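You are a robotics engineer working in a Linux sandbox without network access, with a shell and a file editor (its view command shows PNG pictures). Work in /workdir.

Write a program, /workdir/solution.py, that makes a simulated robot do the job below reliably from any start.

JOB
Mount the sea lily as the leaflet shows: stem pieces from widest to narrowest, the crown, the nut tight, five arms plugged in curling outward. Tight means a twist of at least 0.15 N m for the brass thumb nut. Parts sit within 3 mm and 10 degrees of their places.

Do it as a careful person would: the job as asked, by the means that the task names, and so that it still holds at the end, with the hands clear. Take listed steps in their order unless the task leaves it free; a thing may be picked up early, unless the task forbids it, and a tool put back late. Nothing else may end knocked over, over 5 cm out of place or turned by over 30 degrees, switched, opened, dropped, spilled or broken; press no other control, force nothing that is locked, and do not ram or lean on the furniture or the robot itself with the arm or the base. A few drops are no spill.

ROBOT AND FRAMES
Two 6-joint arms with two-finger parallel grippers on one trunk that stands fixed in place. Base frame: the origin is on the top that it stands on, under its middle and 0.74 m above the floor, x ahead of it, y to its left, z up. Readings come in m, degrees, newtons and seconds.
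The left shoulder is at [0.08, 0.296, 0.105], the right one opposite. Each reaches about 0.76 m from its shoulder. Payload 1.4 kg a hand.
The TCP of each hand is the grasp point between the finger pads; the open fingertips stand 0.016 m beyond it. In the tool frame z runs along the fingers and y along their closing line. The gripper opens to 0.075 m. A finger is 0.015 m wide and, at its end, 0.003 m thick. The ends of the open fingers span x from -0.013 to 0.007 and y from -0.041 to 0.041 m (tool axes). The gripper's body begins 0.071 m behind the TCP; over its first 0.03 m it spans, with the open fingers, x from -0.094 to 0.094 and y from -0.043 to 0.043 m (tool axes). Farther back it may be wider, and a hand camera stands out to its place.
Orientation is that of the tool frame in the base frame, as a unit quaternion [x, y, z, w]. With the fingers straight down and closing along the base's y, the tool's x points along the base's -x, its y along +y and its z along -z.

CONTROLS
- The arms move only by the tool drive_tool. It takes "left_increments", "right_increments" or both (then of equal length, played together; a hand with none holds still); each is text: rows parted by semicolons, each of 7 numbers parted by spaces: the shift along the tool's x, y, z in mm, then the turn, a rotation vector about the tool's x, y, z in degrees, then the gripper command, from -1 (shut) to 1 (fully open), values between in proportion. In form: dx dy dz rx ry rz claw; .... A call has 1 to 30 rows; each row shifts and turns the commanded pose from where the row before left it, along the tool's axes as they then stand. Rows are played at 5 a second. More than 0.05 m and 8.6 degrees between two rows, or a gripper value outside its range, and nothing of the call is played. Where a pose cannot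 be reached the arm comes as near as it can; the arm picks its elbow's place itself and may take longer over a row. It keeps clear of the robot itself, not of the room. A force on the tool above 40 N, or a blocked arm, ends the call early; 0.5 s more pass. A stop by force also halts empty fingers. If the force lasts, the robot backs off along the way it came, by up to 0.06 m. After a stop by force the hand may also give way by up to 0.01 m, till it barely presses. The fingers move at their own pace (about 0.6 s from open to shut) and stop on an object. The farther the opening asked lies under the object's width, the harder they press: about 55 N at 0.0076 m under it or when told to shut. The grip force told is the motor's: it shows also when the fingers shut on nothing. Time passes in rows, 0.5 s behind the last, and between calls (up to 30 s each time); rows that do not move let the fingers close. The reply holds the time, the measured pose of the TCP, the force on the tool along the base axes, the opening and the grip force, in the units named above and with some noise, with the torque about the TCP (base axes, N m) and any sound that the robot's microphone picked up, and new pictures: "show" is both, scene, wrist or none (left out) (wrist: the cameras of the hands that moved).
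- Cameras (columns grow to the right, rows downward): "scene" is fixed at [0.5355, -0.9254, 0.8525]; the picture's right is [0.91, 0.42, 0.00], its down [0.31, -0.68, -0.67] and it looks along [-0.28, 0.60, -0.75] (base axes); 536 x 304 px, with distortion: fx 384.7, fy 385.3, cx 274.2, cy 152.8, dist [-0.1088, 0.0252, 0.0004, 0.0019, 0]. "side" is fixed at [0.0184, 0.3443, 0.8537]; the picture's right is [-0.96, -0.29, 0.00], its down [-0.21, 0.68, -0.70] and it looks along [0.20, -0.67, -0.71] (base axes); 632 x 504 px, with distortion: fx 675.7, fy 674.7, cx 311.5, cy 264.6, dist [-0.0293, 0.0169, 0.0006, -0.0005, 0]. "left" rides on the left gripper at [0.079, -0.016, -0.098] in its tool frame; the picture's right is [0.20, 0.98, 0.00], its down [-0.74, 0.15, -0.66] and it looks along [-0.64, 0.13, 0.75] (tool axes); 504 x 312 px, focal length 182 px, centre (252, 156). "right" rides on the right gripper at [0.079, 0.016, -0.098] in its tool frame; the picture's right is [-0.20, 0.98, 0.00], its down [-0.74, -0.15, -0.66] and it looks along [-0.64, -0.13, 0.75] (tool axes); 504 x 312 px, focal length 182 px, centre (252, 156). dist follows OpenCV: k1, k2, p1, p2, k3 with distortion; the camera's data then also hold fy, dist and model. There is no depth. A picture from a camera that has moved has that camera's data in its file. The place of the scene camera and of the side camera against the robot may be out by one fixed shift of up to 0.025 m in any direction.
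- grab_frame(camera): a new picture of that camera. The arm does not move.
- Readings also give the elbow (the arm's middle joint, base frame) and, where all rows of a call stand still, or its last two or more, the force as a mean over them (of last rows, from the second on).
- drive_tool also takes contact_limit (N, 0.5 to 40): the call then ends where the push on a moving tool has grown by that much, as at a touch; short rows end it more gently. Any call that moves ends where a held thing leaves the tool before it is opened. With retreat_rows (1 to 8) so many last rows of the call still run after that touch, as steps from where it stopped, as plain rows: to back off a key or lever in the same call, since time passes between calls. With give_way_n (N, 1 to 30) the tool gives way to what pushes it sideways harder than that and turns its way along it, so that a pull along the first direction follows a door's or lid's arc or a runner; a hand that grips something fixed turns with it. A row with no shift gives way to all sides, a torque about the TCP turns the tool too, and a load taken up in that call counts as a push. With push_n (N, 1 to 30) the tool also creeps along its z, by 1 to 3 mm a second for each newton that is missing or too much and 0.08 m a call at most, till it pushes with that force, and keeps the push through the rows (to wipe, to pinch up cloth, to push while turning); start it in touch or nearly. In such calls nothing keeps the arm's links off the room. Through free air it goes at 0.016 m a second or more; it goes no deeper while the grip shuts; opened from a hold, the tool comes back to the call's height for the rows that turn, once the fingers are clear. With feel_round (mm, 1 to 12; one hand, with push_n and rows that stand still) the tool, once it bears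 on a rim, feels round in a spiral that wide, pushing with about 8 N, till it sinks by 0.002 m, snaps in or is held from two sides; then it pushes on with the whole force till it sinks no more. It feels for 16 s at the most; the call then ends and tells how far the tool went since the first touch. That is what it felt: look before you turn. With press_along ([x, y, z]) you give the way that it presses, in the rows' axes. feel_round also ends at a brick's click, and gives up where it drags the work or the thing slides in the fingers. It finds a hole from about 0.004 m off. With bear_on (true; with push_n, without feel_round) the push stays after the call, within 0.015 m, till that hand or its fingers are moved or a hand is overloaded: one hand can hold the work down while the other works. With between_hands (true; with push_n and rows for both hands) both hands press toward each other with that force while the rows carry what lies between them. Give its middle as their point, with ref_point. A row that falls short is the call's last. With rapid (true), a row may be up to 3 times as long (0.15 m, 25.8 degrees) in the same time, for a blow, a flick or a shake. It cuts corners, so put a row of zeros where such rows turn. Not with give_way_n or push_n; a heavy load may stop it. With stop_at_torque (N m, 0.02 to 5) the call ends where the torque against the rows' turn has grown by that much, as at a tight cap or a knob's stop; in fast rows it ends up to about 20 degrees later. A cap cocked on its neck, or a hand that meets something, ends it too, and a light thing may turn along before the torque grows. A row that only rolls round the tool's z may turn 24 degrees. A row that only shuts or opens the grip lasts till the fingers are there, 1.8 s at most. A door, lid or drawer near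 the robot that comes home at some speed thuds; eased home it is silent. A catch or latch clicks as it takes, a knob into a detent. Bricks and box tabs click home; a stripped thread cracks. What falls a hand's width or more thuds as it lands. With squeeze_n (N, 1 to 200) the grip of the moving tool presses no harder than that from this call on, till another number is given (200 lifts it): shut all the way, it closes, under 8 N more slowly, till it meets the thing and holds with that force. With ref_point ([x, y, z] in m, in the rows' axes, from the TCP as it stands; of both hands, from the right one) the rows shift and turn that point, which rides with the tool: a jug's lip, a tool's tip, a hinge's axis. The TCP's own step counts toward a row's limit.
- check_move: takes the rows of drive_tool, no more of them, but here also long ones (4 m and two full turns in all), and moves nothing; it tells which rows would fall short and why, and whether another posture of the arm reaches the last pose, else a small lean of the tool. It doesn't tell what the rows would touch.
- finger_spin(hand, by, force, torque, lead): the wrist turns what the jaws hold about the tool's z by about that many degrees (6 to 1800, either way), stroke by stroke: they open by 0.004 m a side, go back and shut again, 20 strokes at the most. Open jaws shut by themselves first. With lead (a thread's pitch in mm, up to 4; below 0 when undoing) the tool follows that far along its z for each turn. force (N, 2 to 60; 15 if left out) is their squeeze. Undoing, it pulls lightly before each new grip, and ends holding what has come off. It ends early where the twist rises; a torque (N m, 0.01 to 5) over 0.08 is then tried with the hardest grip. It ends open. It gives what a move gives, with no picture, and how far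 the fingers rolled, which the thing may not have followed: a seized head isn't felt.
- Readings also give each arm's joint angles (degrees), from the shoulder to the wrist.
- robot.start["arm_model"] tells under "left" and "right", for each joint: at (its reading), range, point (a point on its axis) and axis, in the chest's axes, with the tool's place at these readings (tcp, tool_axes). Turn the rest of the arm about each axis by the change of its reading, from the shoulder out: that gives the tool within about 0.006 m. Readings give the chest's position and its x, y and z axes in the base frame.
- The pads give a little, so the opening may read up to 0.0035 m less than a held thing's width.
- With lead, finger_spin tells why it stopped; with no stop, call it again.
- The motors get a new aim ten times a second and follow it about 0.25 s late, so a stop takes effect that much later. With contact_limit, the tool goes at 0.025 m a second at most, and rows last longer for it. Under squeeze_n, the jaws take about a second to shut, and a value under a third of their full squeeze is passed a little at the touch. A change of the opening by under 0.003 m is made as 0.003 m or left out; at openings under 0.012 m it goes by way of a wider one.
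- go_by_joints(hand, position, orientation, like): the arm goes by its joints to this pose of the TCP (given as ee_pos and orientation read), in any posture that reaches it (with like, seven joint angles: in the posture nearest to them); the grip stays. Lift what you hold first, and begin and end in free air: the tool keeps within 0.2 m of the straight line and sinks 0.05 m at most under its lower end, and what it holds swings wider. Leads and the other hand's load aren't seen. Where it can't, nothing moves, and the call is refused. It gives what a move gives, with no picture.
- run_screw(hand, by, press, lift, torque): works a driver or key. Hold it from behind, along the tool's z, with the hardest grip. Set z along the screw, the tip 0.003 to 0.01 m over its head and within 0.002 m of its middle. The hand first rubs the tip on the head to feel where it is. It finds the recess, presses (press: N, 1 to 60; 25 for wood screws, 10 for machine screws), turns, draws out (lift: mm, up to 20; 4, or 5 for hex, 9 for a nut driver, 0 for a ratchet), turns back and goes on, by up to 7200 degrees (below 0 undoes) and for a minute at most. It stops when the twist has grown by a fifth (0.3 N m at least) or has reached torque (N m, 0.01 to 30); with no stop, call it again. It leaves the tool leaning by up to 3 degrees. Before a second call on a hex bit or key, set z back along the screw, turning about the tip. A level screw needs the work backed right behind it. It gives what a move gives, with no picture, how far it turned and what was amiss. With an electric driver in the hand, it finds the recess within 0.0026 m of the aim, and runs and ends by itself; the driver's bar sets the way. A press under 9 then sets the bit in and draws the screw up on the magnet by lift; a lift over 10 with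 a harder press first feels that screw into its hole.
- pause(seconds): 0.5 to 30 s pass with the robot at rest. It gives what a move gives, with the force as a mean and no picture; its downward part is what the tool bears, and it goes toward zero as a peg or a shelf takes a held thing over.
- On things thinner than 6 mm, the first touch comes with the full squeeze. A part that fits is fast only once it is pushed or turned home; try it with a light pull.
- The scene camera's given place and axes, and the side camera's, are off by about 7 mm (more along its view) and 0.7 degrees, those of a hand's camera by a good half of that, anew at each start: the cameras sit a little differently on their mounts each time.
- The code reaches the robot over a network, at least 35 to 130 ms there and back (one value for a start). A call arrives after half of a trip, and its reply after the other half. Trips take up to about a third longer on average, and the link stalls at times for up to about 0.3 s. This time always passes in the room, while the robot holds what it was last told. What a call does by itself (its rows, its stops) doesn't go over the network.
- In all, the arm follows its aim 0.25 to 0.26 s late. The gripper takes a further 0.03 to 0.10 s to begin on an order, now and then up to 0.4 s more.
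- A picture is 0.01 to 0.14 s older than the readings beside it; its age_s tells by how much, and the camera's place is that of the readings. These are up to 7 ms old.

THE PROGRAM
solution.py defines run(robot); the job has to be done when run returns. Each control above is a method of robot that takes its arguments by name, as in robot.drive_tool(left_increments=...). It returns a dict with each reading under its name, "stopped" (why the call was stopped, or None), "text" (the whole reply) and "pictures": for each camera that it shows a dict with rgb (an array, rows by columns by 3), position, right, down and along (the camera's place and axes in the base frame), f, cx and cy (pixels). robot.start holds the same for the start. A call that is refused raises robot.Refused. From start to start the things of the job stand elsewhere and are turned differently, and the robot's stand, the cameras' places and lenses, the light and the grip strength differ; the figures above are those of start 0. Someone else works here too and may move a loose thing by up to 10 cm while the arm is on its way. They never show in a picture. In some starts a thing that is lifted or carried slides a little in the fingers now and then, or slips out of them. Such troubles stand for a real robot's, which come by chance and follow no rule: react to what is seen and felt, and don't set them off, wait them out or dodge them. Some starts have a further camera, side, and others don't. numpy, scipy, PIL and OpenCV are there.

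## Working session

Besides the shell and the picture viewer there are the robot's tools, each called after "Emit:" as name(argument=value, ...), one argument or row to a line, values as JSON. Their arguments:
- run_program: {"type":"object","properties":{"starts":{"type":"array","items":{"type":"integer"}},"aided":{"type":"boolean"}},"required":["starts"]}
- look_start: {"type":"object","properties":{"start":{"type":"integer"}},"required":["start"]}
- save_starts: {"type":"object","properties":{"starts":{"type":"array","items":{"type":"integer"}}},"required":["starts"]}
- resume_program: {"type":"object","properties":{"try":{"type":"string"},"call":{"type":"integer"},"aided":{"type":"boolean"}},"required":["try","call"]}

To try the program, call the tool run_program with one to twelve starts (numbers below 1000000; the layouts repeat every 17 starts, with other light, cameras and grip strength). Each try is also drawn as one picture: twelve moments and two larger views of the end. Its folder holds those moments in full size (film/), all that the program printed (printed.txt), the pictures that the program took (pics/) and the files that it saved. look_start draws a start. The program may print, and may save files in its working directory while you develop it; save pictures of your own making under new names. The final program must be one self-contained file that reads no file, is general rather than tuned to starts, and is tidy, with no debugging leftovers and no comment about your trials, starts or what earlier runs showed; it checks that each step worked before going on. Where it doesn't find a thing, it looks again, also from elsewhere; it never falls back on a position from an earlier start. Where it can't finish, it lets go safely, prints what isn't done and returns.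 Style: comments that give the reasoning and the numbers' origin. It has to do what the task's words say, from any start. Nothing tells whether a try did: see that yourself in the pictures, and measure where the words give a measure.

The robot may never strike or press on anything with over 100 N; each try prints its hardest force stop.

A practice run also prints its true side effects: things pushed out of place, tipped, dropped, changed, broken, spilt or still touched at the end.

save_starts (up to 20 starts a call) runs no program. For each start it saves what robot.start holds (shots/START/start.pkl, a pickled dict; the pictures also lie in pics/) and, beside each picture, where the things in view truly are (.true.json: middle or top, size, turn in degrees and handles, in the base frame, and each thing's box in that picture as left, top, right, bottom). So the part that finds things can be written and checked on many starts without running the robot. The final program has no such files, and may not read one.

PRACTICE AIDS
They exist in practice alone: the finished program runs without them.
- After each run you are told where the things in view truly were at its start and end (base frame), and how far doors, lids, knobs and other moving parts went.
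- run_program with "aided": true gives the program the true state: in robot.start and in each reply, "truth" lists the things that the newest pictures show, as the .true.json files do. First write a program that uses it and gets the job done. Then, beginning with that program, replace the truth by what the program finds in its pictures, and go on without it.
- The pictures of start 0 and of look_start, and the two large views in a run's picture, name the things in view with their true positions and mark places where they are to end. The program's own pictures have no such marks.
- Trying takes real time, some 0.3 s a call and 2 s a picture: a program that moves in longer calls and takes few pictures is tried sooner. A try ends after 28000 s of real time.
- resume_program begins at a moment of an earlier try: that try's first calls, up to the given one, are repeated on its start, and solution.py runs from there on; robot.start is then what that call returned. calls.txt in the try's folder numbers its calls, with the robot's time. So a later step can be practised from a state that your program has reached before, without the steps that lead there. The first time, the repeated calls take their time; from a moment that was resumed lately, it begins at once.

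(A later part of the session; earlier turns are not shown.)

Emit:
run_program(
  starts=[6,7,8,9,10,11,12,13],
  aided=true,
)

```text
start 6: the program ran to its end; ended at 1191 s after 551 calls; force stops 0; side effects: lily holder tipped; picture: runs/024_start6/film.png
truly, at the start (base frame, m): sea lily base middle [0.338, -0.255, 0.088], turned -44.0 degrees; widest stem piece middle [0.159, -0.268, 0.01], turned -32.0 degrees; wide stem piece middle [0.247, -0.162, 0.01], turned -58.0 degrees; middling stem piece middle [0.132, -0.099, 0.01], turned -79.0 degrees; narrow stem piece middle [0.158, -0.357, 0.01], turned -63.0 degrees; narrowest stem piece middle [0.213, -0.117, 0.01], turned -63.0 degrees; sea lily crown middle [0.305, -0.485, 0.015], turned -53.0 degrees; feathery arm middle [0.486, -0.403, 0.056], turned 22.0 degrees; feathery arm middle [0.498, -0.434, 0.056], turned 22.0 degrees; feathery arm middle [0.511, -0.466, 0.056], turned 22.0 degrees; feathery arm middle [0.523, -0.498, 0.056], turned 22.0 degrees; feathery arm middle [0.536, -0.529, 0.056], turned 22.0 degrees; brass thumb nut middle [0.238, -0.422, 0.006], turned -125.0 degrees; arm holder middle [0.494, -0.473, 0.011], turned -68.0 degrees; sea lily leaflet middle [0.456, -0.07, 0.133], turned -54.0 degrees
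truly, at the end (base frame, m): sea lily base middle [0.282, -0.267, 0.088], turned -73.0 degrees; widest stem piece middle [0.279, -0.268, 0.046], turned -56.0 degrees; wide stem piece middle [0.28, -0.268, 0.066], turned -117.0 degrees; middling stem piece middle [0.279, -0.268, 0.086], turned -172.0 degrees; narrowest stem piece middle [0.279, -0.268, 0.126], turned -133.0 degrees; sea lily crown middle [0.279, -0.268, 0.151], turned -30.0 degrees; feathery arm middle [0.367, -0.302, 0.158], turned 51.0 degrees; feathery arm middle [0.374, -0.321, 0.13], turned 51.0 degrees; feathery arm middle [0.382, -0.34, 0.103], turned 51.0 degrees; feathery arm middle [0.39, -0.359, 0.076], turned 51.0 degrees; feathery arm middle [0.402, -0.379, 0.047], turned 53.0 degrees; brass thumb nut middle [0.279, -0.268, 0.172], turned -118.0 degrees; arm holder middle [0.335, -0.332, 0.087], turned -68.0 degrees; sea lily leaflet middle [0.456, -0.07, 0.133], turned -54.0 degrees
[15 42] base [ 0.32 -0.26  5.51] holder [ 0.47 -0.48  5.08] 7 12
[115 199]    >> drive_tool {} OOR: row 3 (row 3: the arm would meet the robot's body; short by 0.004 m and 0.0 degrees)
[306 690]    >> drive_tool {'stop_at_torque': 0.2} stopped in row 9 (right hand): the torque grew by the amount asked
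[315 705] holder [0.58 0.27 3.4 ]
Traceback (most recent call last): | File "solution.py", line 1484, in run | File "solution.py", line 1458, in run | File "solution.py", line 1439, in plug_arms | File "solution.py", line 1379, in ready_socket | File "solution.py", line 1358, in look_at_crown | File "solution.py", line 1041, in look_at | <run_path>.Trouble: found no place to look from

start 7: the program ran to its end; ended at 705 s after 334 calls; force stops 0; side effects: none; picture: runs/024_start7/film.png
truly, at the start (base frame, m): sea lily base middle [0.366, -0.255, 0.088], turned -62.0 degrees; widest stem piece middle [0.181, -0.246, 0.01], turned -46.0 degrees; wide stem piece middle [0.303, -0.081, 0.01], turned -25.0 degrees; middling stem piece middle [0.127, -0.094, 0.01], turned -13.0 degrees; narrow stem piece middle [0.149, -0.357, 0.01], turned -11.0 degrees; narrowest stem piece middle [0.199, -0.155, 0.01], turned -62.0 degrees; sea lily crown middle [0.411, -0.507, 0.015], turned -32.0 degrees; feathery arm middle [0.462, -0.396, 0.056], turned 70.0 degrees; feathery arm middle [0.494, -0.407, 0.056], turned 70.0 degrees; feathery arm middle [0.526, -0.418, 0.056], turned 70.0 degrees; feathery arm middle [0.558, -0.43, 0.056], turned 70.0 degrees; feathery arm middle [0.59, -0.441, 0.056], turned 70.0 degrees; brass thumb nut middle [0.326, -0.429, 0.006], turned -161.0 degrees; arm holder middle [0.52, -0.436, 0.011], turned -20.0 degrees
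truly, at the end (base frame, m): sea lily base middle [0.365, -0.255, 0.088], turned -62.0 degrees; widest stem piece middle [0.363, -0.256, 0.046], turned -34.0 degrees; wide stem piece middle [0.363, -0.256, 0.066], turned -58.0 degrees; middling stem piece middle [0.363, -0.257, 0.086], turned -78.0 degrees; narrow stem piece middle [0.363, -0.256, 0.106], turned 52.0 degrees; narrowest stem piece middle [0.362, -0.257, 0.126], turned -116.0 degrees; sea lily crown middle [0.362, -0.257, 0.151], turned 8.0 degrees; feathery arm middle [0.462, -0.396, 0.056], turned 70.0 degrees; feathery arm middle [0.494, -0.407, 0.056], turned 70.0 degrees; feathery arm middle [0.526, -0.418, 0.056], turned 70.0 degrees; feathery arm middle [0.558, -0.43, 0.056], turned 70.0 degrees; feathery arm middle [0.59, -0.441, 0.056], turned 70.0 degrees; brass thumb nut middle [0.363, -0.256, 0.172], turned -163.0 degrees; arm holder middle [0.52, -0.436, 0.011], turned -20.0 degrees; sea lily leaflet middle [0.597, -0.16, 0.133], turned -50.0 degrees
[15 41] base [ 0.35 -0.26  5.2 ] holder [ 0.5  -0.44  5.94] 7 12
[106 184]    >> drive_tool {} OOR: row 3 (row 3: the arm would meet the robot's body; short by 0.008 m and 0.0 degrees)
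[139 236] moved narrowest stem piece [-47.89  47.07   0.  ]
[326 692]    >> drive_tool {'stop_at_torque': 0.2} stopped in row 12 (right hand): the torque grew by the amount asked
Traceback (most recent call last): | File "solution.py", line 1484, in run | File "solution.py", line 1458, in run | File "solution.py", line 1428, in plug_arms | File "solution.py", line 1310, in look_at_holder | TypeError: 'NoneType' object is not subscriptable

start 8: the program ran to its end; ended at 198 s after 132 calls; force stops 0; side effects: none; picture: runs/024_start8/film.png
truly, at the start (base frame, m): sea lily base middle [0.318, -0.253, 0.088], turned -37.0 degrees; widest stem piece middle [0.166, -0.275, 0.01], turned -44.0 degrees; wide stem piece middle [0.157, -0.083, 0.01], turned -11.0 degrees; middling stem piece middle [0.149, -0.206, 0.01], turned -55.0 degrees; narrow stem piece middle [0.214, -0.336, 0.01], turned -14.0 degrees; narrowest stem piece middle [0.195, -0.133, 0.01], turned -29.0 degrees; sea lily crown middle [0.381, -0.449, 0.015], turned -52.0 degrees; feathery arm middle [0.488, -0.38, 0.056], turned 58.0 degrees; feathery arm middle [0.517, -0.398, 0.056], turned 58.0 degrees; feathery arm middle [0.546, -0.417, 0.056], turned 58.0 degrees; feathery arm middle [0.574, -0.435, 0.056], turned 58.0 degrees; feathery arm middle [0.603, -0.453, 0.056], turned 58.0 degrees; brass thumb nut middle [0.246, -0.457, 0.006], turned -164.0 degrees; sea lily leaflet middle [0.511, -0.088, 0.133], turned -31.0 degrees; arm holder middle [0.536, -0.432, 0.011], turned -32.0 degrees
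truly, at the end (base frame, m): sea lily base middle [0.318, -0.253, 0.088], turned -37.0 degrees; widest stem piece middle [0.317, -0.256, 0.046], turned -9.0 degrees; wide stem piece middle [0.316, -0.255, 0.066], turned -65.0 degrees; middling stem piece middle [0.317, -0.255, 0.086], turned -53.0 degrees; narrow stem piece middle [0.133, -0.324, 0.01], turned -11.0 degrees; narrowest stem piece middle [0.195, -0.133, 0.01], turned -29.0 degrees; sea lily crown middle [0.381, -0.449, 0.015], turned -52.0 degrees; feathery arm middle [0.488, -0.38, 0.056], turned 58.0 degrees; feathery arm middle [0.517, -0.398, 0.056], turned 58.0 degrees; feathery arm middle [0.546, -0.417, 0.056], turned 58.0 degrees; feathery arm middle [0.574, -0.435, 0.056], turned 58.0 degrees; feathery arm middle [0.603, -0.453, 0.056], turned 58.0 degrees; brass thumb nut middle [0.246, -0.457, 0.006], turned -164.0 degrees; arm holder middle [0.536, -0.432, 0.011], turned -32.0 degrees; sea lily leaflet middle [0.511, -0.088, 0.133], turned -31.0 degrees
[15 42] base [ 0.31 -0.25  5.63] holder [ 0.53 -0.43  5.71] 7 12
[86 192] moved narrow stem piece [-81.09  11.9    0.  ]
Traceback (most recent call last): | File "solution.py", line 1484, in run | File "solution.py", line 1452, in run | File "solution.py", line 1181, in mount | File "solution.py", line 1177, in take | <run_path>.Trouble: the narrow stem piece is out of reach

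start 9: the program ran to its end; ended at 1107 s after 571 calls; force stops 0; side effects: lily arm0 is still touched; picture: runs/024_start9/film.png
truly, at the start (base frame, m): sea lily base middle [0.323, -0.278, 0.088], turned -8.0 degrees; widest stem piece middle [0.135, -0.23, 0.01], turned -30.0 degrees; wide stem piece middle [0.188, -0.128, 0.01], turned -45.0 degrees; middling stem piece middle [0.116, -0.174, 0.01], turned -38.0 degrees; narrow stem piece middle [0.182, -0.366, 0.01], turned -60.0 degrees; narrowest stem piece middle [0.16, -0.319, 0.01], turned -54.0 degrees; sea lily crown middle [0.236, -0.477, 0.015], turned -41.0 degrees; feathery arm middle [0.508, -0.415, 0.056], turned 55.0 degrees; feathery arm middle [0.535, -0.434, 0.056], turned 55.0 degrees; feathery arm middle [0.563, -0.454, 0.056], turned 55.0 degrees; feathery arm middle [0.591, -0.474, 0.056], turned 55.0 degrees; feathery arm middle [0.619, -0.493, 0.056], turned 55.0 degrees; brass thumb nut middle [0.387, -0.454, 0.006], turned -121.0 degrees; arm holder middle [0.552, -0.469, 0.011], turned -35.0 degrees
truly, at the end (base frame, m): sea lily base middle [0.32, -0.277, 0.088], turned -9.0 degrees; widest stem piece middle [0.321, -0.28, 0.046], turned -47.0 degrees; wide stem piece middle [0.321, -0.28, 0.066], turned -76.0 degrees; middling stem piece middle [0.32, -0.28, 0.086], turned -62.0 degrees; narrow stem piece middle [0.32, -0.28, 0.106], turned -6.0 degrees; narrowest stem piece middle [0.321, -0.279, 0.126], turned -19.0 degrees; sea lily crown middle [0.32, -0.28, 0.151], turned 7.0 degrees; feathery arm middle [0.357, -0.288, 0.23], turned -11.0 degrees; feathery arm middle [0.349, -0.324, 0.227], turned -10.0 degrees; feathery arm middle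 [0.343, -0.357, 0.225], turned -10.0 degrees; feathery arm middle [0.336, -0.39, 0.222], turned -10.0 degrees; feathery arm middle [0.329, -0.424, 0.22], turned -10.0 degrees; brass thumb nut middle [0.32, -0.28, 0.172], turned -106.0 degrees; arm holder middle [0.317, -0.347, 0.184], turned -102.0 degrees; sea lily leaflet middle [0.549, -0.142, 0.133], turned -42.0 degrees
[15 41] base [ 0.32 -0.29  6.13] holder [ 0.55 -0.48  5.66] 7 12
[163 225]    >> drive_tool {} OOR: row 3 (row 3: the arm would meet the robot's body; short by 0.007 m and 0.0 degrees)
[338 647]    >> drive_tool {'stop_at_torque': 0.2} stopped in row 10 (right hand): the torque grew by the amount asked
[343 657] holder [1.27 0.17 1.21]
Traceback (most recent call last): | File "solution.py", line 1484, in run | File "solution.py", line 1458, in run | File "solution.py", line 1441, in plug_arms | File "solution.py", line 1415, in plug | <run_path>.Trouble: an arm does not go into its socket

start 10: the program ran to its end; ended at 1109 s after 529 calls; force stops 0; side effects: lily arm0 is still touched; picture: runs/024_start10/film.png
truly, at the start (base frame, m): sea lily base middle [0.34, -0.251, 0.088], turned -64.0 degrees; widest stem piece middle [0.134, -0.262, 0.01], turned -58.0 degrees; wide stem piece middle [0.237, -0.131, 0.01], turned -50.0 degrees; middling stem piece middle [0.149, -0.046, 0.01], turned -9.0 degrees; narrow stem piece middle [0.241, -0.407, 0.01], turned -66.0 degrees; narrowest stem piece middle [0.181, -0.19, 0.01], turned -67.0 degrees; sea lily crown middle [0.376, -0.489, 0.015], turned -53.0 degrees; feathery arm middle [0.567, -0.356, 0.056], turned 17.0 degrees; feathery arm middle [0.577, -0.389, 0.056], turned 17.0 degrees; feathery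 arm middle [0.587, -0.421, 0.056], turned 17.0 degrees; feathery arm middle [0.597, -0.454, 0.056], turned 17.0 degrees; feathery arm middle [0.607, -0.486, 0.056], turned 17.0 degrees; brass thumb nut middle [0.317, -0.4, 0.006], turned -115.0 degrees; arm holder middle [0.569, -0.427, 0.011], turned -73.0 degrees
truly, at the end (base frame, m): sea lily base middle [0.338, -0.252, 0.088], turned -64.0 degrees; widest stem piece middle [0.335, -0.254, 0.046], turned -65.0 degrees; wide stem piece middle [0.335, -0.254, 0.066], turned -91.0 degrees; middling stem piece middle [0.336, -0.254, 0.086], turned -71.0 degrees; narrow stem piece middle [0.335, -0.254, 0.106], turned -22.0 degrees; narrowest stem piece middle [0.336, -0.254, 0.126], turned -86.0 degrees; sea lily crown middle [0.336, -0.254, 0.151], turned -10.0 degrees; feathery arm middle [0.363, -0.226, 0.231], turned 44.0 degrees; feathery arm middle [0.39, -0.25, 0.229], turned 44.0 degrees; feathery arm middle [0.414, -0.275, 0.228], turned 44.0 degrees; feathery arm middle [0.437, -0.299, 0.228], turned 44.0 degrees; feathery arm middle [0.461, -0.324, 0.227], turned 44.0 degrees; brass thumb nut middle [0.335, -0.254, 0.172], turned -105.0 degrees; arm holder middle [0.393, -0.293, 0.187], turned -46.0 degrees; sea lily leaflet middle [0.613, -0.137, 0.133], turned -45.0 degrees
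[15 41] base [ 0.31 -0.25  5.16] holder [ 0.55 -0.42  5.01] 7 12
[50 64]    >> drive_tool {} OOR: row 1 (row 1: the arm would meet the robot's body; short by 0.008 m and 2.0 degrees)
[51 65]    >> drive_tool {} OOR: row 1 (row 1: the arm would meet the robot's body; short by 0.008 m and 2.0 degrees)
[52 66]    >> drive_tool {} OOR: row 1 (row 1: the arm would meet the robot's body; short by 0.008 m and 2.0 degrees)
[53 67]    >> drive_tool {} OOR: row 1 (row 1: the arm would meet the robot's body; short by 0.008 m and 2.0 degrees)
[137 234]    >> drive_tool {} OOR: row 1 (row 1: the arm would meet the robot's body; short by 0.004 m and 1.0 degrees)
[298 654]    >> drive_tool {'stop_at_torque': 0.2} stopped in row 10 (right hand): the torque grew by the amount asked
[305 667] holder [ 2.66  0.09 -0.9 ]
Traceback (most recent call last): | File "solution.py", line 1484, in run | File "solution.py", line 1458, in run | File "solution.py", line 1441, in plug_arms | File "solution.py", line 1415, in plug | <run_path>.Trouble: an arm does not go into its socket

start 11: the program ran to its end; ended at 856 s after 350 calls; force stops 0; side effects: none; picture: runs/024_start11/film.png
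truly, at the start (base frame, m): sea lily base middle [0.375, -0.267, 0.088], turned -25.0 degrees; widest stem piece middle [0.187, -0.394, 0.01], turned -16.0 degrees; wide stem piece middle [0.277, -0.136, 0.01], turned -71.0 degrees; middling stem piece middle [0.147, -0.212, 0.01], turned -78.0 degrees; narrow stem piece middle [0.261, -0.399, 0.01], turned -84.0 degrees; narrowest stem piece middle [0.232, -0.113, 0.01], turned -65.0 degrees; sea lily crown middle [0.354, -0.528, 0.015], turned -64.0 degrees; feathery arm middle [0.487, -0.387, 0.056], turned 23.0 degrees; feathery arm middle [0.501, -0.418, 0.056], turned 23.0 degrees; feathery arm middle [0.514, -0.449, 0.056], turned 23.0 degrees; feathery arm middle [0.528, -0.48, 0.056], turned 23.0 degrees; feathery arm middle [0.541, -0.512, 0.056], turned 23.0 degrees; brass thumb nut middle [0.321, -0.446, 0.006], turned -144.0 degrees; arm holder middle [0.497, -0.457, 0.011], turned -67.0 degrees
truly, at the end (base frame, m): sea lily base middle [0.373, -0.268, 0.088], turned -150.0 degrees; widest stem piece middle [0.371, -0.265, 0.046], turned -78.0 degrees; wide stem piece middle [0.371, -0.265, 0.066], turned 125.0 degrees; middling stem piece middle [0.372, -0.266, 0.086], turned 149.0 degrees; narrow stem piece middle [0.371, -0.266, 0.106], turned -177.0 degrees; narrowest stem piece middle [0.371, -0.265, 0.126], turned 128.0 degrees; sea lily crown middle [0.371, -0.265, 0.151], turned -145.0 degrees; feathery arm middle [0.37, -0.305, 0.201], turned -91.0 degrees; feathery arm middle [0.408, -0.279, 0.201], turned -19.0 degrees; feathery arm middle [0.513, -0.448, 0.056], turned 24.0 degrees; feathery arm middle [0.526, -0.479, 0.056], turned 23.0 degrees; feathery arm middle [0.54,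 -0.511, 0.056], turned 23.0 degrees; brass thumb nut middle [0.371, -0.266, 0.172], turned 113.0 degrees; sea lily leaflet middle [0.551, -0.127, 0.133], turned -42.0 degrees; arm holder middle [0.496, -0.456, 0.011], turned -66.0 degrees
[15 42] base [ 0.36 -0.27  5.85] holder [ 0.48 -0.46  5.11] 7 12
[292 724]    >> drive_tool {'stop_at_torque': 0.2} stopped in row 11 (right hand): the torque grew by the amount asked
[297 735] holder [-6.84 -3.23  2.14]
Traceback (most recent call last): | File "solution.py", line 1484, in run | File "solution.py", line 1458, in run | File "solution.py", line 1439, in plug_arms | File "solution.py", line 1379, in ready_socket | File "solution.py", line 1358, in look_at_crown | File "solution.py", line 1041, in look_at | <run_path>.Trouble: found no place to look from

start 12: the program ran to its end; ended at 1021 s after 525 calls; force stops 1, the hardest at 54 N; side effects: none; picture: runs/024_start12/film.png
truly, at the start (base frame, m): sea lily base middle [0.368, -0.281, 0.088], turned -78.0 degrees; widest stem piece middle [0.214, -0.364, 0.01], turned -28.0 degrees; wide stem piece middle [0.294, -0.055, 0.01], turned -40.0 degrees; middling stem piece middle [0.105, -0.186, 0.01], turned -68.0 degrees; narrow stem piece middle [0.164, -0.289, 0.01], turned -38.0 degrees; narrowest stem piece middle [0.199, -0.151, 0.01], turned -11.0 degrees; sea lily crown middle [0.423, -0.503, 0.015], turned -55.0 degrees; feathery arm middle [0.546, -0.387, 0.056], turned 34.0 degrees; feathery arm middle [0.565, -0.416, 0.056], turned 34.0 degrees; feathery arm middle [0.584, -0.444, 0.056], turned 34.0 degrees; feathery arm middle [0.603, -0.472, 0.056], turned 34.0 degrees; feathery arm middle [0.622, -0.5, 0.056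], turned 34.0 degrees; brass thumb nut middle [0.268, -0.432, 0.006], turned -118.0 degrees; arm holder middle [0.569, -0.454, 0.011], turned -56.0 degrees; sea lily leaflet middle [0.588, -0.095, 0.133], turned -43.0 degrees
truly, at the end (base frame, m): sea lily base middle [0.368, -0.281, 0.088], turned -78.0 degrees; widest stem piece middle [0.366, -0.282, 0.046], turned 20.0 degrees; wide stem piece middle [0.365, -0.282, 0.066], turned -82.0 degrees; middling stem piece middle [0.365, -0.282, 0.086], turned -131.0 degrees; narrow stem piece middle [0.365, -0.282, 0.106], turned -20.0 degrees; narrowest stem piece middle [0.365, -0.282, 0.126], turned -52.0 degrees; sea lily crown middle [0.366, -0.282, 0.151], turned -22.0 degrees; feathery arm middle [0.433, -0.328, 0.017], turned -35.0 degrees; feathery arm middle [0.434, -0.392, 0.004], turned -94.0 degrees; feathery arm middle [0.582, -0.443, 0.056], turned 35.0 degrees; feathery arm middle [0.602, -0.471, 0.056], turned 35.0 degrees; feathery arm middle [0.621, -0.499, 0.056], turned 35.0 degrees; brass thumb nut middle [0.366, -0.282, 0.172], turned -99.0 degrees; sea lily leaflet middle [0.588, -0.095, 0.133], turned -43.0 degrees; arm holder middle [0.567, -0.455, 0.011], turned -55.0 degrees
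[15 41] base [ 0.35 -0.3   4.9 ] holder [ 0.55 -0.47  5.29] 7 12
[137 242]    >> drive_tool {} OOR: row 2 (row 2: the arm would meet the robot's body; short by 0.009 m and 0.0 degrees)
[138 242]    >> drive_tool {} OOR: row 1 (row 1: the arm would meet the robot's body; short by 0.014 m and 1.0 degrees)
[139 243]    >> drive_tool {} OOR: row 1 (row 1: the arm would meet the robot's body; short by 0.014 m and 1.0 degrees)
[140 244]    >> drive_tool {} OOR: row 1 (row 1: the arm would meet the robot's body; short by 0.014 m and 1.0 degrees)
[141 245]    >> drive_tool {} OOR: row 1 (row 1: the arm would meet the robot's body; short by 0.012 m and 1.0 degrees)
[153 258]    >> drive_tool {} stopped in row 1 (right hand): the force on the tool passed its limit at 54 N (the readings are from after the stop)
[206 307]    >> drive_tool {} OOR: row 3 (row 3: the arm would meet the robot's body; short by 0.009 m and 0.0 degrees)
[251 381] moved narrowest stem piece [53.9  21.54  0.  ]
[469 902]    >> drive_tool {'stop_at_torque': 0.2} stopped in row 10 (right hand): the torque grew by the amount asked
[477 915] holder [-8.14 -4.97 -2.91]
[501 966]    >> drive_tool {} heard: thud
[524 1018]    >> drive_tool {} heard: thud
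Traceback (most recent call last): | File "solution.py", line 1484, in run | File "solution.py", line 1458, in run | File "solution.py", line 1439, in plug_arms | File "solution.py", line 1379, in ready_socket | File "solution.py", line 1358, in look_at_crown | File "solution.py", line 1041, in look_at | <run_path>.Trouble: found no place to look from

start 13: the program ran to its end; ended at 752 s after 309 calls; force stops 0; side effects: none; picture: runs/024_start13/film.png
truly, at the start (base frame, m): sea lily base middle [0.328, -0.278, 0.088], turned -42.0 degrees; widest stem piece middle [0.176, -0.251, 0.01], turned -45.0 degrees; wide stem piece middle [0.17, -0.08, 0.01], turned -27.0 degrees; middling stem piece middle [0.099, -0.116, 0.01], turned -39.0 degrees; narrow stem piece middle [0.231, -0.449, 0.01], turned -7.0 degrees; narrowest stem piece middle [0.235, -0.202, 0.01], turned -52.0 degrees; sea lily crown middle [0.395, -0.523, 0.015], turned -20.0 degrees; feathery arm middle [0.462, -0.406, 0.056], turned 73.0 degrees; feathery arm middle [0.494, -0.416, 0.056], turned 73.0 degrees; feathery arm middle [0.527, -0.426, 0.056], turned 73.0 degrees; feathery arm middle [0.559, -0.436, 0.056], turned 73.0 degrees; feathery arm middle [0.592, -0.447, 0.056], turned 73.0 degrees; brass thumb nut middle [0.267, -0.406, 0.006], turned -103.0 degrees; sea lily leaflet middle [0.516, -0.032, 0.133], turned -51.0 degrees; arm holder middle [0.521, -0.444, 0.011], turned -17.0 degrees
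truly, at the end (base frame, m): sea lily base middle [0.328, -0.277, 0.088], turned -42.0 degrees; widest stem piece middle [0.326, -0.28, 0.046], turned -31.0 degrees; narrow stem piece middle [0.326, -0.28, 0.106], turned 43.0 degrees; narrowest stem piece middle [0.326, -0.28, 0.126], turned -139.0 degrees; sea lily crown middle [0.326, -0.28, 0.151], turned 19.0 degrees; feathery arm middle [0.462, -0.406, 0.056], turned 73.0 degrees; feathery arm middle [0.494, -0.416, 0.056], turned 73.0 degrees; feathery arm middle [0.527, -0.426, 0.056], turned 73.0 degrees; feathery arm middle [0.559, -0.436, 0.056], turned 73.0 degrees; feathery arm middle [0.592, -0.447, 0.056], turned 73.0 degrees; brass thumb nut middle [0.326, -0.28, 0.172], turned -92.0 degrees; arm holder middle [0.521, -0.444, 0.011], turned -17.0 degrees; sea lily leaflet middle [0.516, -0.032, 0.133], turned -51.0 degrees
[15 42] base [ 0.3  -0.27  5.57] holder [ 0.49 -0.43  5.99] 7 12
[301 738]    >> drive_tool {'stop_at_torque': 0.2} stopped in row 9 (right hand): the torque grew by the amount asked
Traceback (most recent call last): | File "solution.py", line 1484, in run | File "solution.py", line 1458, in run | File "solution.py", line 1428, in plug_arms | File "solution.py", line 1310, in look_at_holder | TypeError: 'NoneType' object is not subscriptable
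```

```bash
cd /workdir && for s in 6 9 10 11 12; do echo "## $s"; awk '/ more /{f=1} f' runs/024_start$s/more.txt | sed 's/  */ /g; s/np.float64//g' | awk '/ tap /{n++; if(n>4) next} !/ tap /{n=0} {print}' | cut -c1-210 | head -36; done
```

```text
## 6
[307] more 14.1 16.0 0.33
[308] more 10.1 12.1 0.25
[309] more 6.1 8.1 0.16
[310] more 2.1 4.5 0.16
[311] more -1.9 0.9 0.44
[313] saved tight
[316] crown [-0.75 0.1 ] 48.439854487765245 0.85 [([0.336, -0.257, 0.151], -5.0, 0)]
[317] near holder [ 0.42 0.18 -7.95]
[324] grip arm 0 0 42 0.0056 [32.21 -0.67 32.65] [32.12 -0.39 32.73]
[327] over crown 0.0056 39.428445003259526
[334] tap 0 [0. 0.] aim -6.0 [-0.4 5.98 14.91] [ 8.2 -11. 14.3]
[337] tap 1 [-0.37 0.34] aim 10.9 [-15.69 7.74 16.83] [ 8.2 -8.8 15. ]
[340] tap 2 [ 0.06 -0.7 ] aim 12.8 [-4.43 -0.59 10.45] [ 8.2 -10.1 12.1]
[341] tap 2 [ 0.06 -0.7 ] aim 6.8 [-3.27 -4.58 6.52] [ 8.6 -11.7 14.1]
[524] in [-2.49 6.11 -8.36] [ 9.4 1.84 24.28]
[526] turned -75.42844500325953 [ 6.87 -12.83 11.61] [-0.1, -0.27, 0.02] [([0.279, -0.268, 0.151], -30.0, 0)] [([0.279, -0.268, 0.172], -118.0, 0)] [([0.282, -0.267, 0.088], -73.0, 0)]
[528] saved arm1
[529] crown [-2.54 -2.47] -28.55978309018054 0.296875 [([0.279, -0.268, 0.151], -30.0, 0)]
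[530] near holder None
[537] grip arm 1 0 42 0.0 [32.27 -0.14 31.74] None
[540] over crown 0.0 34.42880742531372
[545] tap 0 [0. 0.] aim -6.0 [ 0.02 -0.37 -6.74] [-0.4 0.1 1. ]
[546] tap 0 [0. 0.] aim -12.0 [ -0.4 0.81 -12.81] [ 0.1 -0.2 -1.4]
[547] in [ -0.84 0.09 -17.92] [-1.01 0.71 -0.28]
[549] turned -70.42880742531372 [-2.58 -2.95 -3.64] [0.01, -0.02, 0.05] [([0.279, -0.268, 0.151], -30.0, 0)] [([0.279, -0.268, 0.172], -118.0, 0)] [([0.282, -0.267, 0.088], -73.0, 0)]
[551] saved arm2
## 9
[339] more 4.2 6.3 0.4
[341] saved tight
[344] crown [-0.18 0.38] 60.39023687528295 0.775 [([0.322, -0.281, 0.151], 6.0, 0)]
[345] near holder [-1.42 -1.23 -8.26]
[352] grip arm 0 0 42 0.0056 [32.72 -0. 30.72] [32.68 0.2 30.76]
[355] over crown 0.0056 -14.343164303039714
[362] tap 0 [0. 0.] aim -6.0 [12.57 -2.82 9.09] [ 2.8 -0.9 11.2]
[365] tap 1 [-0.37 0.34] aim 5.1 [ 5.5 0.11 12.26] [ 3.7 -0.8 8.6]
[368] tap 2 [ 0.06 -0.7 ] aim 8.3 [ 1.61 1.73 12.87] [ 3.4 -0.5 8.9]
[371] tap 3 [0.53 0.69] aim 8.9 [-0.33 2.36 13.44] [ 2.2 -2.1 8.1]
## 10
[299] more 10.0 12.2 0.31
[300] more 6.0 8.9 0.31
[301] more 2.0 5.3 0.54
[303] saved tight
[306] crown [0.78 0.81] 43.95620993293413 0.7875 [([0.338, -0.252, 0.151], -10.0, 0)]
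[307] near holder [-2.74 -0.05 2.57]
[312] grip arm 0 0 42 0.0056 [32.97 -0.03 31.37] [33.63 -0.14 30.77]
[315] over crown 0.0056 33.079351536894706
[322] tap 0 [0. 0.] aim -6.0 [9.69 6.48 8.22] [ 0.9 2.6 15. ]
[325] tap 1 [-0.37 0.34] aim 4.2 [ 5.88 4.21 10.96] [2.9 3.6 9.5]
[328] tap 2 [ 0.06 -0.7 ] aim 7.0 [ 1.85 1.01 11.77] [ 3.6 2. 11.5]
[331] tap 3 [0.53 0.69] aim 7.8 [-0.18 -1.12 11.95] [ 2.3 1.6 10.4]
## 11
[293] more 4.7 6.7 0.44
[295] saved tight
[298] crown [ 0.17 -0.31] 35.6629930607293 0.875 [([0.373, -0.27, 0.151], -18.0, 0)]
[299] near holder [ 5.65 3. -3.73]
[306] grip arm 0 0 42 0.0057 [32.79 -0.35 31.37] [32.22 -0.13 31.88]
[309] over crown 0.0057 30.04474096996853
[316] tap 0 [0. 0.] aim -6.0 [-0.78 0.19 -5.42] [1.9 0.1 1.8]
[317] tap 0 [0. 0.] aim -12.0 [ -1.11 0.23 -12.66] [0. 1.8 0.2]
[318] in [ -1.05 0.44 -13.63] [-0.02 -0.3 3.12]
[320] turned -66.04474096996853 [-2.78 -2.36 -3.28] [-0.06, -0.15, 0.77] [([0.372, -0.269, 0.151], -71.0, 0)] [([0.373, -0.269, 0.172], -174.0, 0)] [([0.376, -0.268, 0.088], -77.0, 0)]
[322] saved arm1
[323] crown [-1.02 0.69] -17.151818512489164 1.0 [([0.372, -0.269, 0.151], -71.0, 0)]
[324] near holder [-0.5 0.18 0.08]
[331] grip arm 1 0 42 0.0057 [32.64 0.03 31.66] [32.77 -0.18 31.55]
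[335] over crown 0.0057 49.22992939675004
[340] tap 0 [0. 0.] aim -6.0 [ 1.54 -0.13 -3.79] [ 0.9 -0.3 1.3]
[343] tap 1 [-0.37 0.34] aim -7.8 [-0.41 -0.45 -6.15] [0.3 0. 0.3]
[344] tap 0 [-0.37 0.34] aim -12.0 [ -0.58 0.53 -11.19] [ 2. -1.9 1.5]
[345] in [ -0.39 0.66 -13.2 ] [-0.26 0.31 1.67]
[348] turned -85.22992939675004 [-1.7 -1.31 -1.63] [0.01, -0.24, 0.62] [([0.371, -0.265, 0.151], -145.0, 0)] [([0.371, -0.266, 0.172], 113.0, 0)] [([0.373, -0.268, 0.088], -150.0, 0)]
[350] saved arm2
## 12
[470] more 8.4 10.2 0.23
[471] more 4.4 6.8 0.31
[472] more 0.4 3.0 0.35
[473] more -3.6 -0.5 0.55
[475] saved tight
[478] crown [0.36 0.71] 30.951082057392448 0.9 [([0.366, -0.282, 0.151], -22.0, 0)]
[479] near holder [-3.57 -2.29 6.74]
[486] grip arm 0 0 42 0.0056 [30.37 0.63 31.08] [32.17 0.54 29.47]
[489] over crown 0.0056 30.132011845187947
[496] tap 0 [0. 0.] aim -6.0 [-0.14 0.26 -5.51] [-0.1 0.2 0.1]
[497] tap 0 [0. 0.] aim -12.0 [ -0.39 0.34 -10.61] [-0.9 1.1 -0.8]
[498] in [ -0.34 0.84 -17.36] [ 0.32 0.38 -0.31]
[500] turned -66.13201184518795 [-1.63 -1.72 -2.97] [0.0, -0.01, 0.03] [([0.366, -0.282, 0.151], -22.0, 0)] [([0.366, -0.282, 0.172], -99.0, 0)] [([0.368, -0.281, 0.088], -78.0, 0)]
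[502] saved arm1
[503] crown [0.06 0.71] -40.89745585228784 0.90625 [([0.366, -0.282, 0.151], -22.0, 0)]
[504] near holder [-1.23 -0.38 -6. ]
[511] grip arm 1 0 42 0.0056 [34.32 1.07 31.34] [35.62 1.09 30.16]
[514] over crown 0.0056 30.283473935507658
[519] tap 0 [0. 0.] aim -6.0 [-1.21 0.09 -6.92] [-0.6 0.5 -0.4]
[520] tap 0 [0. 0.] aim -12.0 [ -0.38 -0.62 -13.03] [ 0.2 -0.7 0. ]
[521] in [ 0.27 0.24 -17.81] [ 0.05 0.1 -0.09]
[523] turned -66.28347393550766 [-0.33 -1.09 -1.51] [0.03, -0.03, 0.05] [([0.366, -0.282, 0.151], -22.0, 0)] [([0.366, -0.282, 0.172], -99.0, 0)] [([0.368, -0.281, 0.088], -78.0, 0)]
[525] saved arm2
```

```bash
cd /workdir && ls src dev runs | head -120 && wc -l src/*.py && cat src/a_core.py
```

```text
dev:
V0.pkl
V3.pkl
V5.pkl
V9.pkl
ba.py
c0.pkl
c1.pkl
c10.pkl
c12.pkl
c14.pkl
c16.pkl
c2.pkl
c4.pkl
c5.pkl
c6.pkl
c7.pkl
c9.pkl
d0.pkl
d1.pkl
d10.pkl
d12.pkl
d14.pkl
d16.pkl
d2.pkl
d4.pkl
d5.pkl
d6.pkl
d7.pkl
d9.pkl
e1.py
e2.py
e3.py
e4.py
e5.py
e6.py
edge.py
g0.pkl
g1.pkl
g10.pkl
g12.pkl
g14.pkl
g16.pkl
g2.pkl
g4.pkl
g5.pkl
g6.pkl
g7.pkl
g9.pkl
harness.py
kin.py
lay.py
lib0.py
lib1.py
mk.sh
mont.py
o1
o2
off.py
shapes.pkl
src_old1
t1.py
t2.py
t3.py
t4.py
t5.py
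t6.py
t7.py
u1.py
u2.py
u3.py
u4.py
u5.py
u6.py
u7.py
u8.py
u9.py
v1.py
v2.py
v3.py
v4.py
v5.py
v6.py
v7.py
v8.py
w1.py
w2.py
w3.py
w4.py
w5.py
w6.py
w7.py
w8.py
w9.py
x1.py
x2.py
x3.py
x4.py
x5.py
x6.py
x7.py
x8.py
x9.py

runs:
002_start3
003_start3
004_start3
005_start0
005_start3
005_start5
005_start9
006_start3
007_start10
008_start0
008_start1
008_start10
008_start12
008_start14
008_start16
  212 src/a_core.py
  200 src/b_view.py
  169 src/c_find.py
   95 src/d_shapes.py
  264 src/e_hand.py
  270 src/f_job.py
   53 src/g_nut.py
  182 src/h_arms.py
 1445 total
from collections import namedtuple
from functools import lru_cache

import cv2
import numpy as np
from scipy.linalg import block_diag
from scipy.ndimage import gaussian_filter1d
from scipy.sparse.csgraph import shortest_path
from scipy.spatial.transform import Rotation

UP = np.array([0.0, 0.0, 1.0])
EYE = np.eye(3)


class Trouble(Exception):
    """A step could not be done or did not work."""


class Slipped(Trouble):
    """The hand has lost what it held."""


# ---------------------------------------------------------------- geometry

def rot(vector):
    return cv2.Rodrigues(np.asarray(vector, float))[0]


def rotvec(matrix):
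    return Rotation.from_matrix(matrix).as_rotvec()


def frame(position, axes=EYE):
    pose = np.eye(4)
    pose[:3, :3], pose[:3, 3] = axes, position
    return pose


def place(pose, points):
    """Points given in a frame, seen from outside it."""
    return np.asarray(points) @ pose[:3, :3].T + pose[:3, 3]


def inverse(pose):
    return frame(-pose[:3, :3].T @ pose[:3, 3], pose[:3, :3].T)


def shifted(pose, by):
    return frame(pose[:3, 3] + by, pose[:3, :3])


def gap(a, b):
    """Shift and turn (base axes) that take pose a to pose b."""
    return np.r_[b[:3, 3] - a[:3, 3], rotvec(b[:3, :3] @ a[:3, :3].T)]


def stepped(pose, by):
    return frame(pose[:3, 3] + by[:3], rot(by[3:]) @ pose[:3, :3])


def heading(degrees):
    a = np.radians(degrees)
    return np.stack([np.cos(a), np.sin(a), np.zeros_like(a)], -1)


def bearing(vector):
    return np.degrees(np.arctan2(vector[1], vector[0]))


def wrap(degrees, period=360):
    return (degrees + period / 2) % period - period / 2


def yawed(degrees):
    return rot(UP * np.radians(degrees))


def facing(yaw, lean):
    """Tool axes with a level closing line: the hand camera looks toward yaw, and the
    fingers lean that way from straight down."""
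    return yawed(yaw) @ np.diag([-1.0, 1.0, -1.0]) @ rot([0, -np.radians(lean), 0])


def norm(vector):
    return np.linalg.norm(vector, axis=-1)


# ---------------------------------------------------------------- the arm

class Kinematics:
    """The right arm as the motors see it. Angles are in radians."""
    JOINTS = [0, 1, 3, 4, 5, 6]  # the third reading is a joint that this arm lacks

    def __init__(self, start):
        model, chest = start['arm_model']['right'], np.array(start['chest position'])
        self.zero = np.radians(model['at'])[self.JOINTS]
        self.limits = np.radians(model['range'])[self.JOINTS]
        self.points = np.array(model['point'])[self.JOINTS] + chest
        axes = np.array(model['axis'])[self.JOINTS]
        self.axes = axes / norm(axes)[:, None]
        self.tool = frame(model['tcp'] + chest, Rotation.from_matrix(np.array(model['tool_axes']).T).as_matrix())
        self.foot = self.points[0] * [1, 1, 0]

    def chain(self, q):
        """The tool's pose, and each joint's axis and point."""
        turn, shift, axes, points = EYE, np.zeros(3), np.zeros((6, 3)), np.zeros((6, 3))
        for k in range(6):
            axes[k], points[k] = turn @ self.axes[k], turn @ self.points[k] + shift
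            turn = turn @ rot(self.axes[k] * (q[k] - self.zero[k]))
            shift = points[k] - turn @ self.points[k]
        return frame(shift, turn) @ self.tool, axes, points

    def jacobian(self, q):
        pose, axes, points = self.chain(q)
        return pose, np.vstack([np.cross(axes, pose[:3, 3] - points).T, axes.T])

    def solve(self, pose, near=None):
        """Joint angles for a pose, elbow up, or None. The limits are not looked at."""
        if near is None:
            turn = bearing(pose[:3, 3] - self.foot)
            near = np.radians([turn, 15, 80, 60, 90, wrap(turn - bearing(pose[:3, 1]) + 90)])
        q = np.array(near, float)
        for _ in range(40):
            now, jac = self.jacobian(q)
            error = gap(now, pose)
            if np.abs(error).max() < 1e-5:
                return q
            step = jac.T @ np.linalg.solve(jac @ jac.T + 1e-5 * np.eye(6), error)
            q += step * min(1, 0.45 / np.abs(step).max())
        return None

    def room(self, q):
        """Degrees left to the nearest joint limit."""
        if q is None:
            return -99
        return np.degrees(np.minimum(q - self.limits[:, 0], self.limits[:, 1] - q).min())


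class Model:
    """Where the hand and its camera truly are, given the motors' readings.

    The stand leans, each joint has a false zero, sags under its load and has play, and the
    camera sits a little off its drawn place. All of it is new at each start and is found by
    calibrate(). The figures are the typical value and the spread of each kind of error.
    """
    ZERO, SAG, SLACK, PLAY, STAND, MOUNT = (slice(0, 6), slice(6, 12), slice(12, 18), slice(18, 24),
                                            slice(24, 30), slice(30, 36))
    DEG = np.pi / 180
    TYPICAL = np.r_[np.zeros(6),
                    np.array([0, 0.04, 0.15, 0.35, 1.0, 0.5]) * DEG,
                    np.zeros(6),
                    np.array([-0.12, -0.01, -0.02, 0, -0.05, -0.01]) * DEG,
                    -0.008, 0, 0, 0, -0.85 * DEG, 0,
                    np.zeros(6)]
    SPREAD = np.r_[np.array([0.001, 0.5, 0.4, 2.5, 2.5, 3.5]) * DEG,
                   np.array([0.001, 0.1, 0.15, 0.4, 1.0, 1.0]) * DEG,
                   np.array([0.001, 0.1, 0.001, 0.3, 0.5, 0.5]) * DEG,
                   np.array([0.04, 0.02, 0.02, 0.02, 0.04, 0.04]) * DEG,
                   1e-5, 1e-5, 0.003, 0.2 * DEG, 0.3 * DEG, 0.001 * DEG,
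                   0.005, 0.003, 0.005, [0.25 * DEG] * 3]
    MASSES = np.array([1.4, 1.0, 0.45, 0.4, 0.6])  # kg, upper arm to hand; only their ratios matter

    def __init__(self, start):
        self.arm = Kinematics(start)
        self.drawn_mount = inverse(self.arm.tool) @ camera_pose(start['pictures']['right'])
        self.x = self.TYPICAL.copy()

    def joints(self, reply):
        """Joint angles, finer than their readings: the tool's and the camera's poses tell more digits."""
        q = np.radians(reply['right_joint angles'])[Kinematics.JOINTS]
        pose, jac = self.arm.jacobian(q)
        told = frame(reply['right_ee_pos'], Rotation.from_quat(reply['right_orientation']).as_matrix())
        rows = [(np.eye(6), np.zeros(6), [6e-4] * 6), (jac, gap(pose, told), [1e-4] * 3 + [8e-4] * 3)]
        if 'right' in reply.get('pictures', {}):
            told = camera_pose(reply['pictures']['right']) @ inverse(self.drawn_mount)
            rows.append((jac, gap(pose, told), [1e-4] * 3 + [1e-4] * 3))
        a = np.vstack([j / np.array(s)[:, None] for j, _, s in rows])
        return q + np.linalg.lstsq(a, np.concatenate([e / s for _, e, s in rows]), rcond=None)[0]

    def errors(self, q, side, x):
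        """True minus read joint angles; side tells which way each joint last turned."""
        pose, axes, at = self.arm.chain(q)
        middles = np.array([(at[1] + at[2]) / 2, (at[2] + at[3]) / 2, (at[3] + at[4]) / 2,
                            at[5], at[5] + 0.02 * pose[:3, 2]])
        levers = np.cross(UP, axes)
        carried = np.arange(1, 6)[None] >= np.arange(6)[:, None]
        torque = -9.81 * (carried * self.MASSES * np.einsum('jmk,jk->jm', middles - at[:, None], levers)).sum(1)
        return x[self.ZERO] + x[self.SAG] * torque + x[self.SLACK] * np.tanh(torque / 0.1) + x[self.PLAY] * side

    def stand(self, x):
        at = self.arm.points[0]
        return stepped(frame(at), x[self.STAND]) @ frame(-at)

    def tool(self, q, side=0, x=None):
        x = self.x if x is None else x
        return self.stand(x) @ self.arm.chain(q + self.errors(q, side, x))[0]

    def mount(self, x=None):
        return stepped(self.drawn_mount, (self.x if x is None else x)[self.MOUNT])

    def readings_for(self, pose, side=0, near=None):
        """The joint readings at which the tool truly has this pose, or None."""
        true = self.arm.solve(inverse(self.stand(self.x)) @ pose, near)
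        if true is None:
            return None
        return true - self.errors(true - self.errors(true, side, self.x), side, self.x)


def camera_pose(picture):
    axes = np.array([picture['right'], picture['down'], picture['along']]).T
    return frame(picture['position'], Rotation.from_matrix(axes).as_matrix())
```

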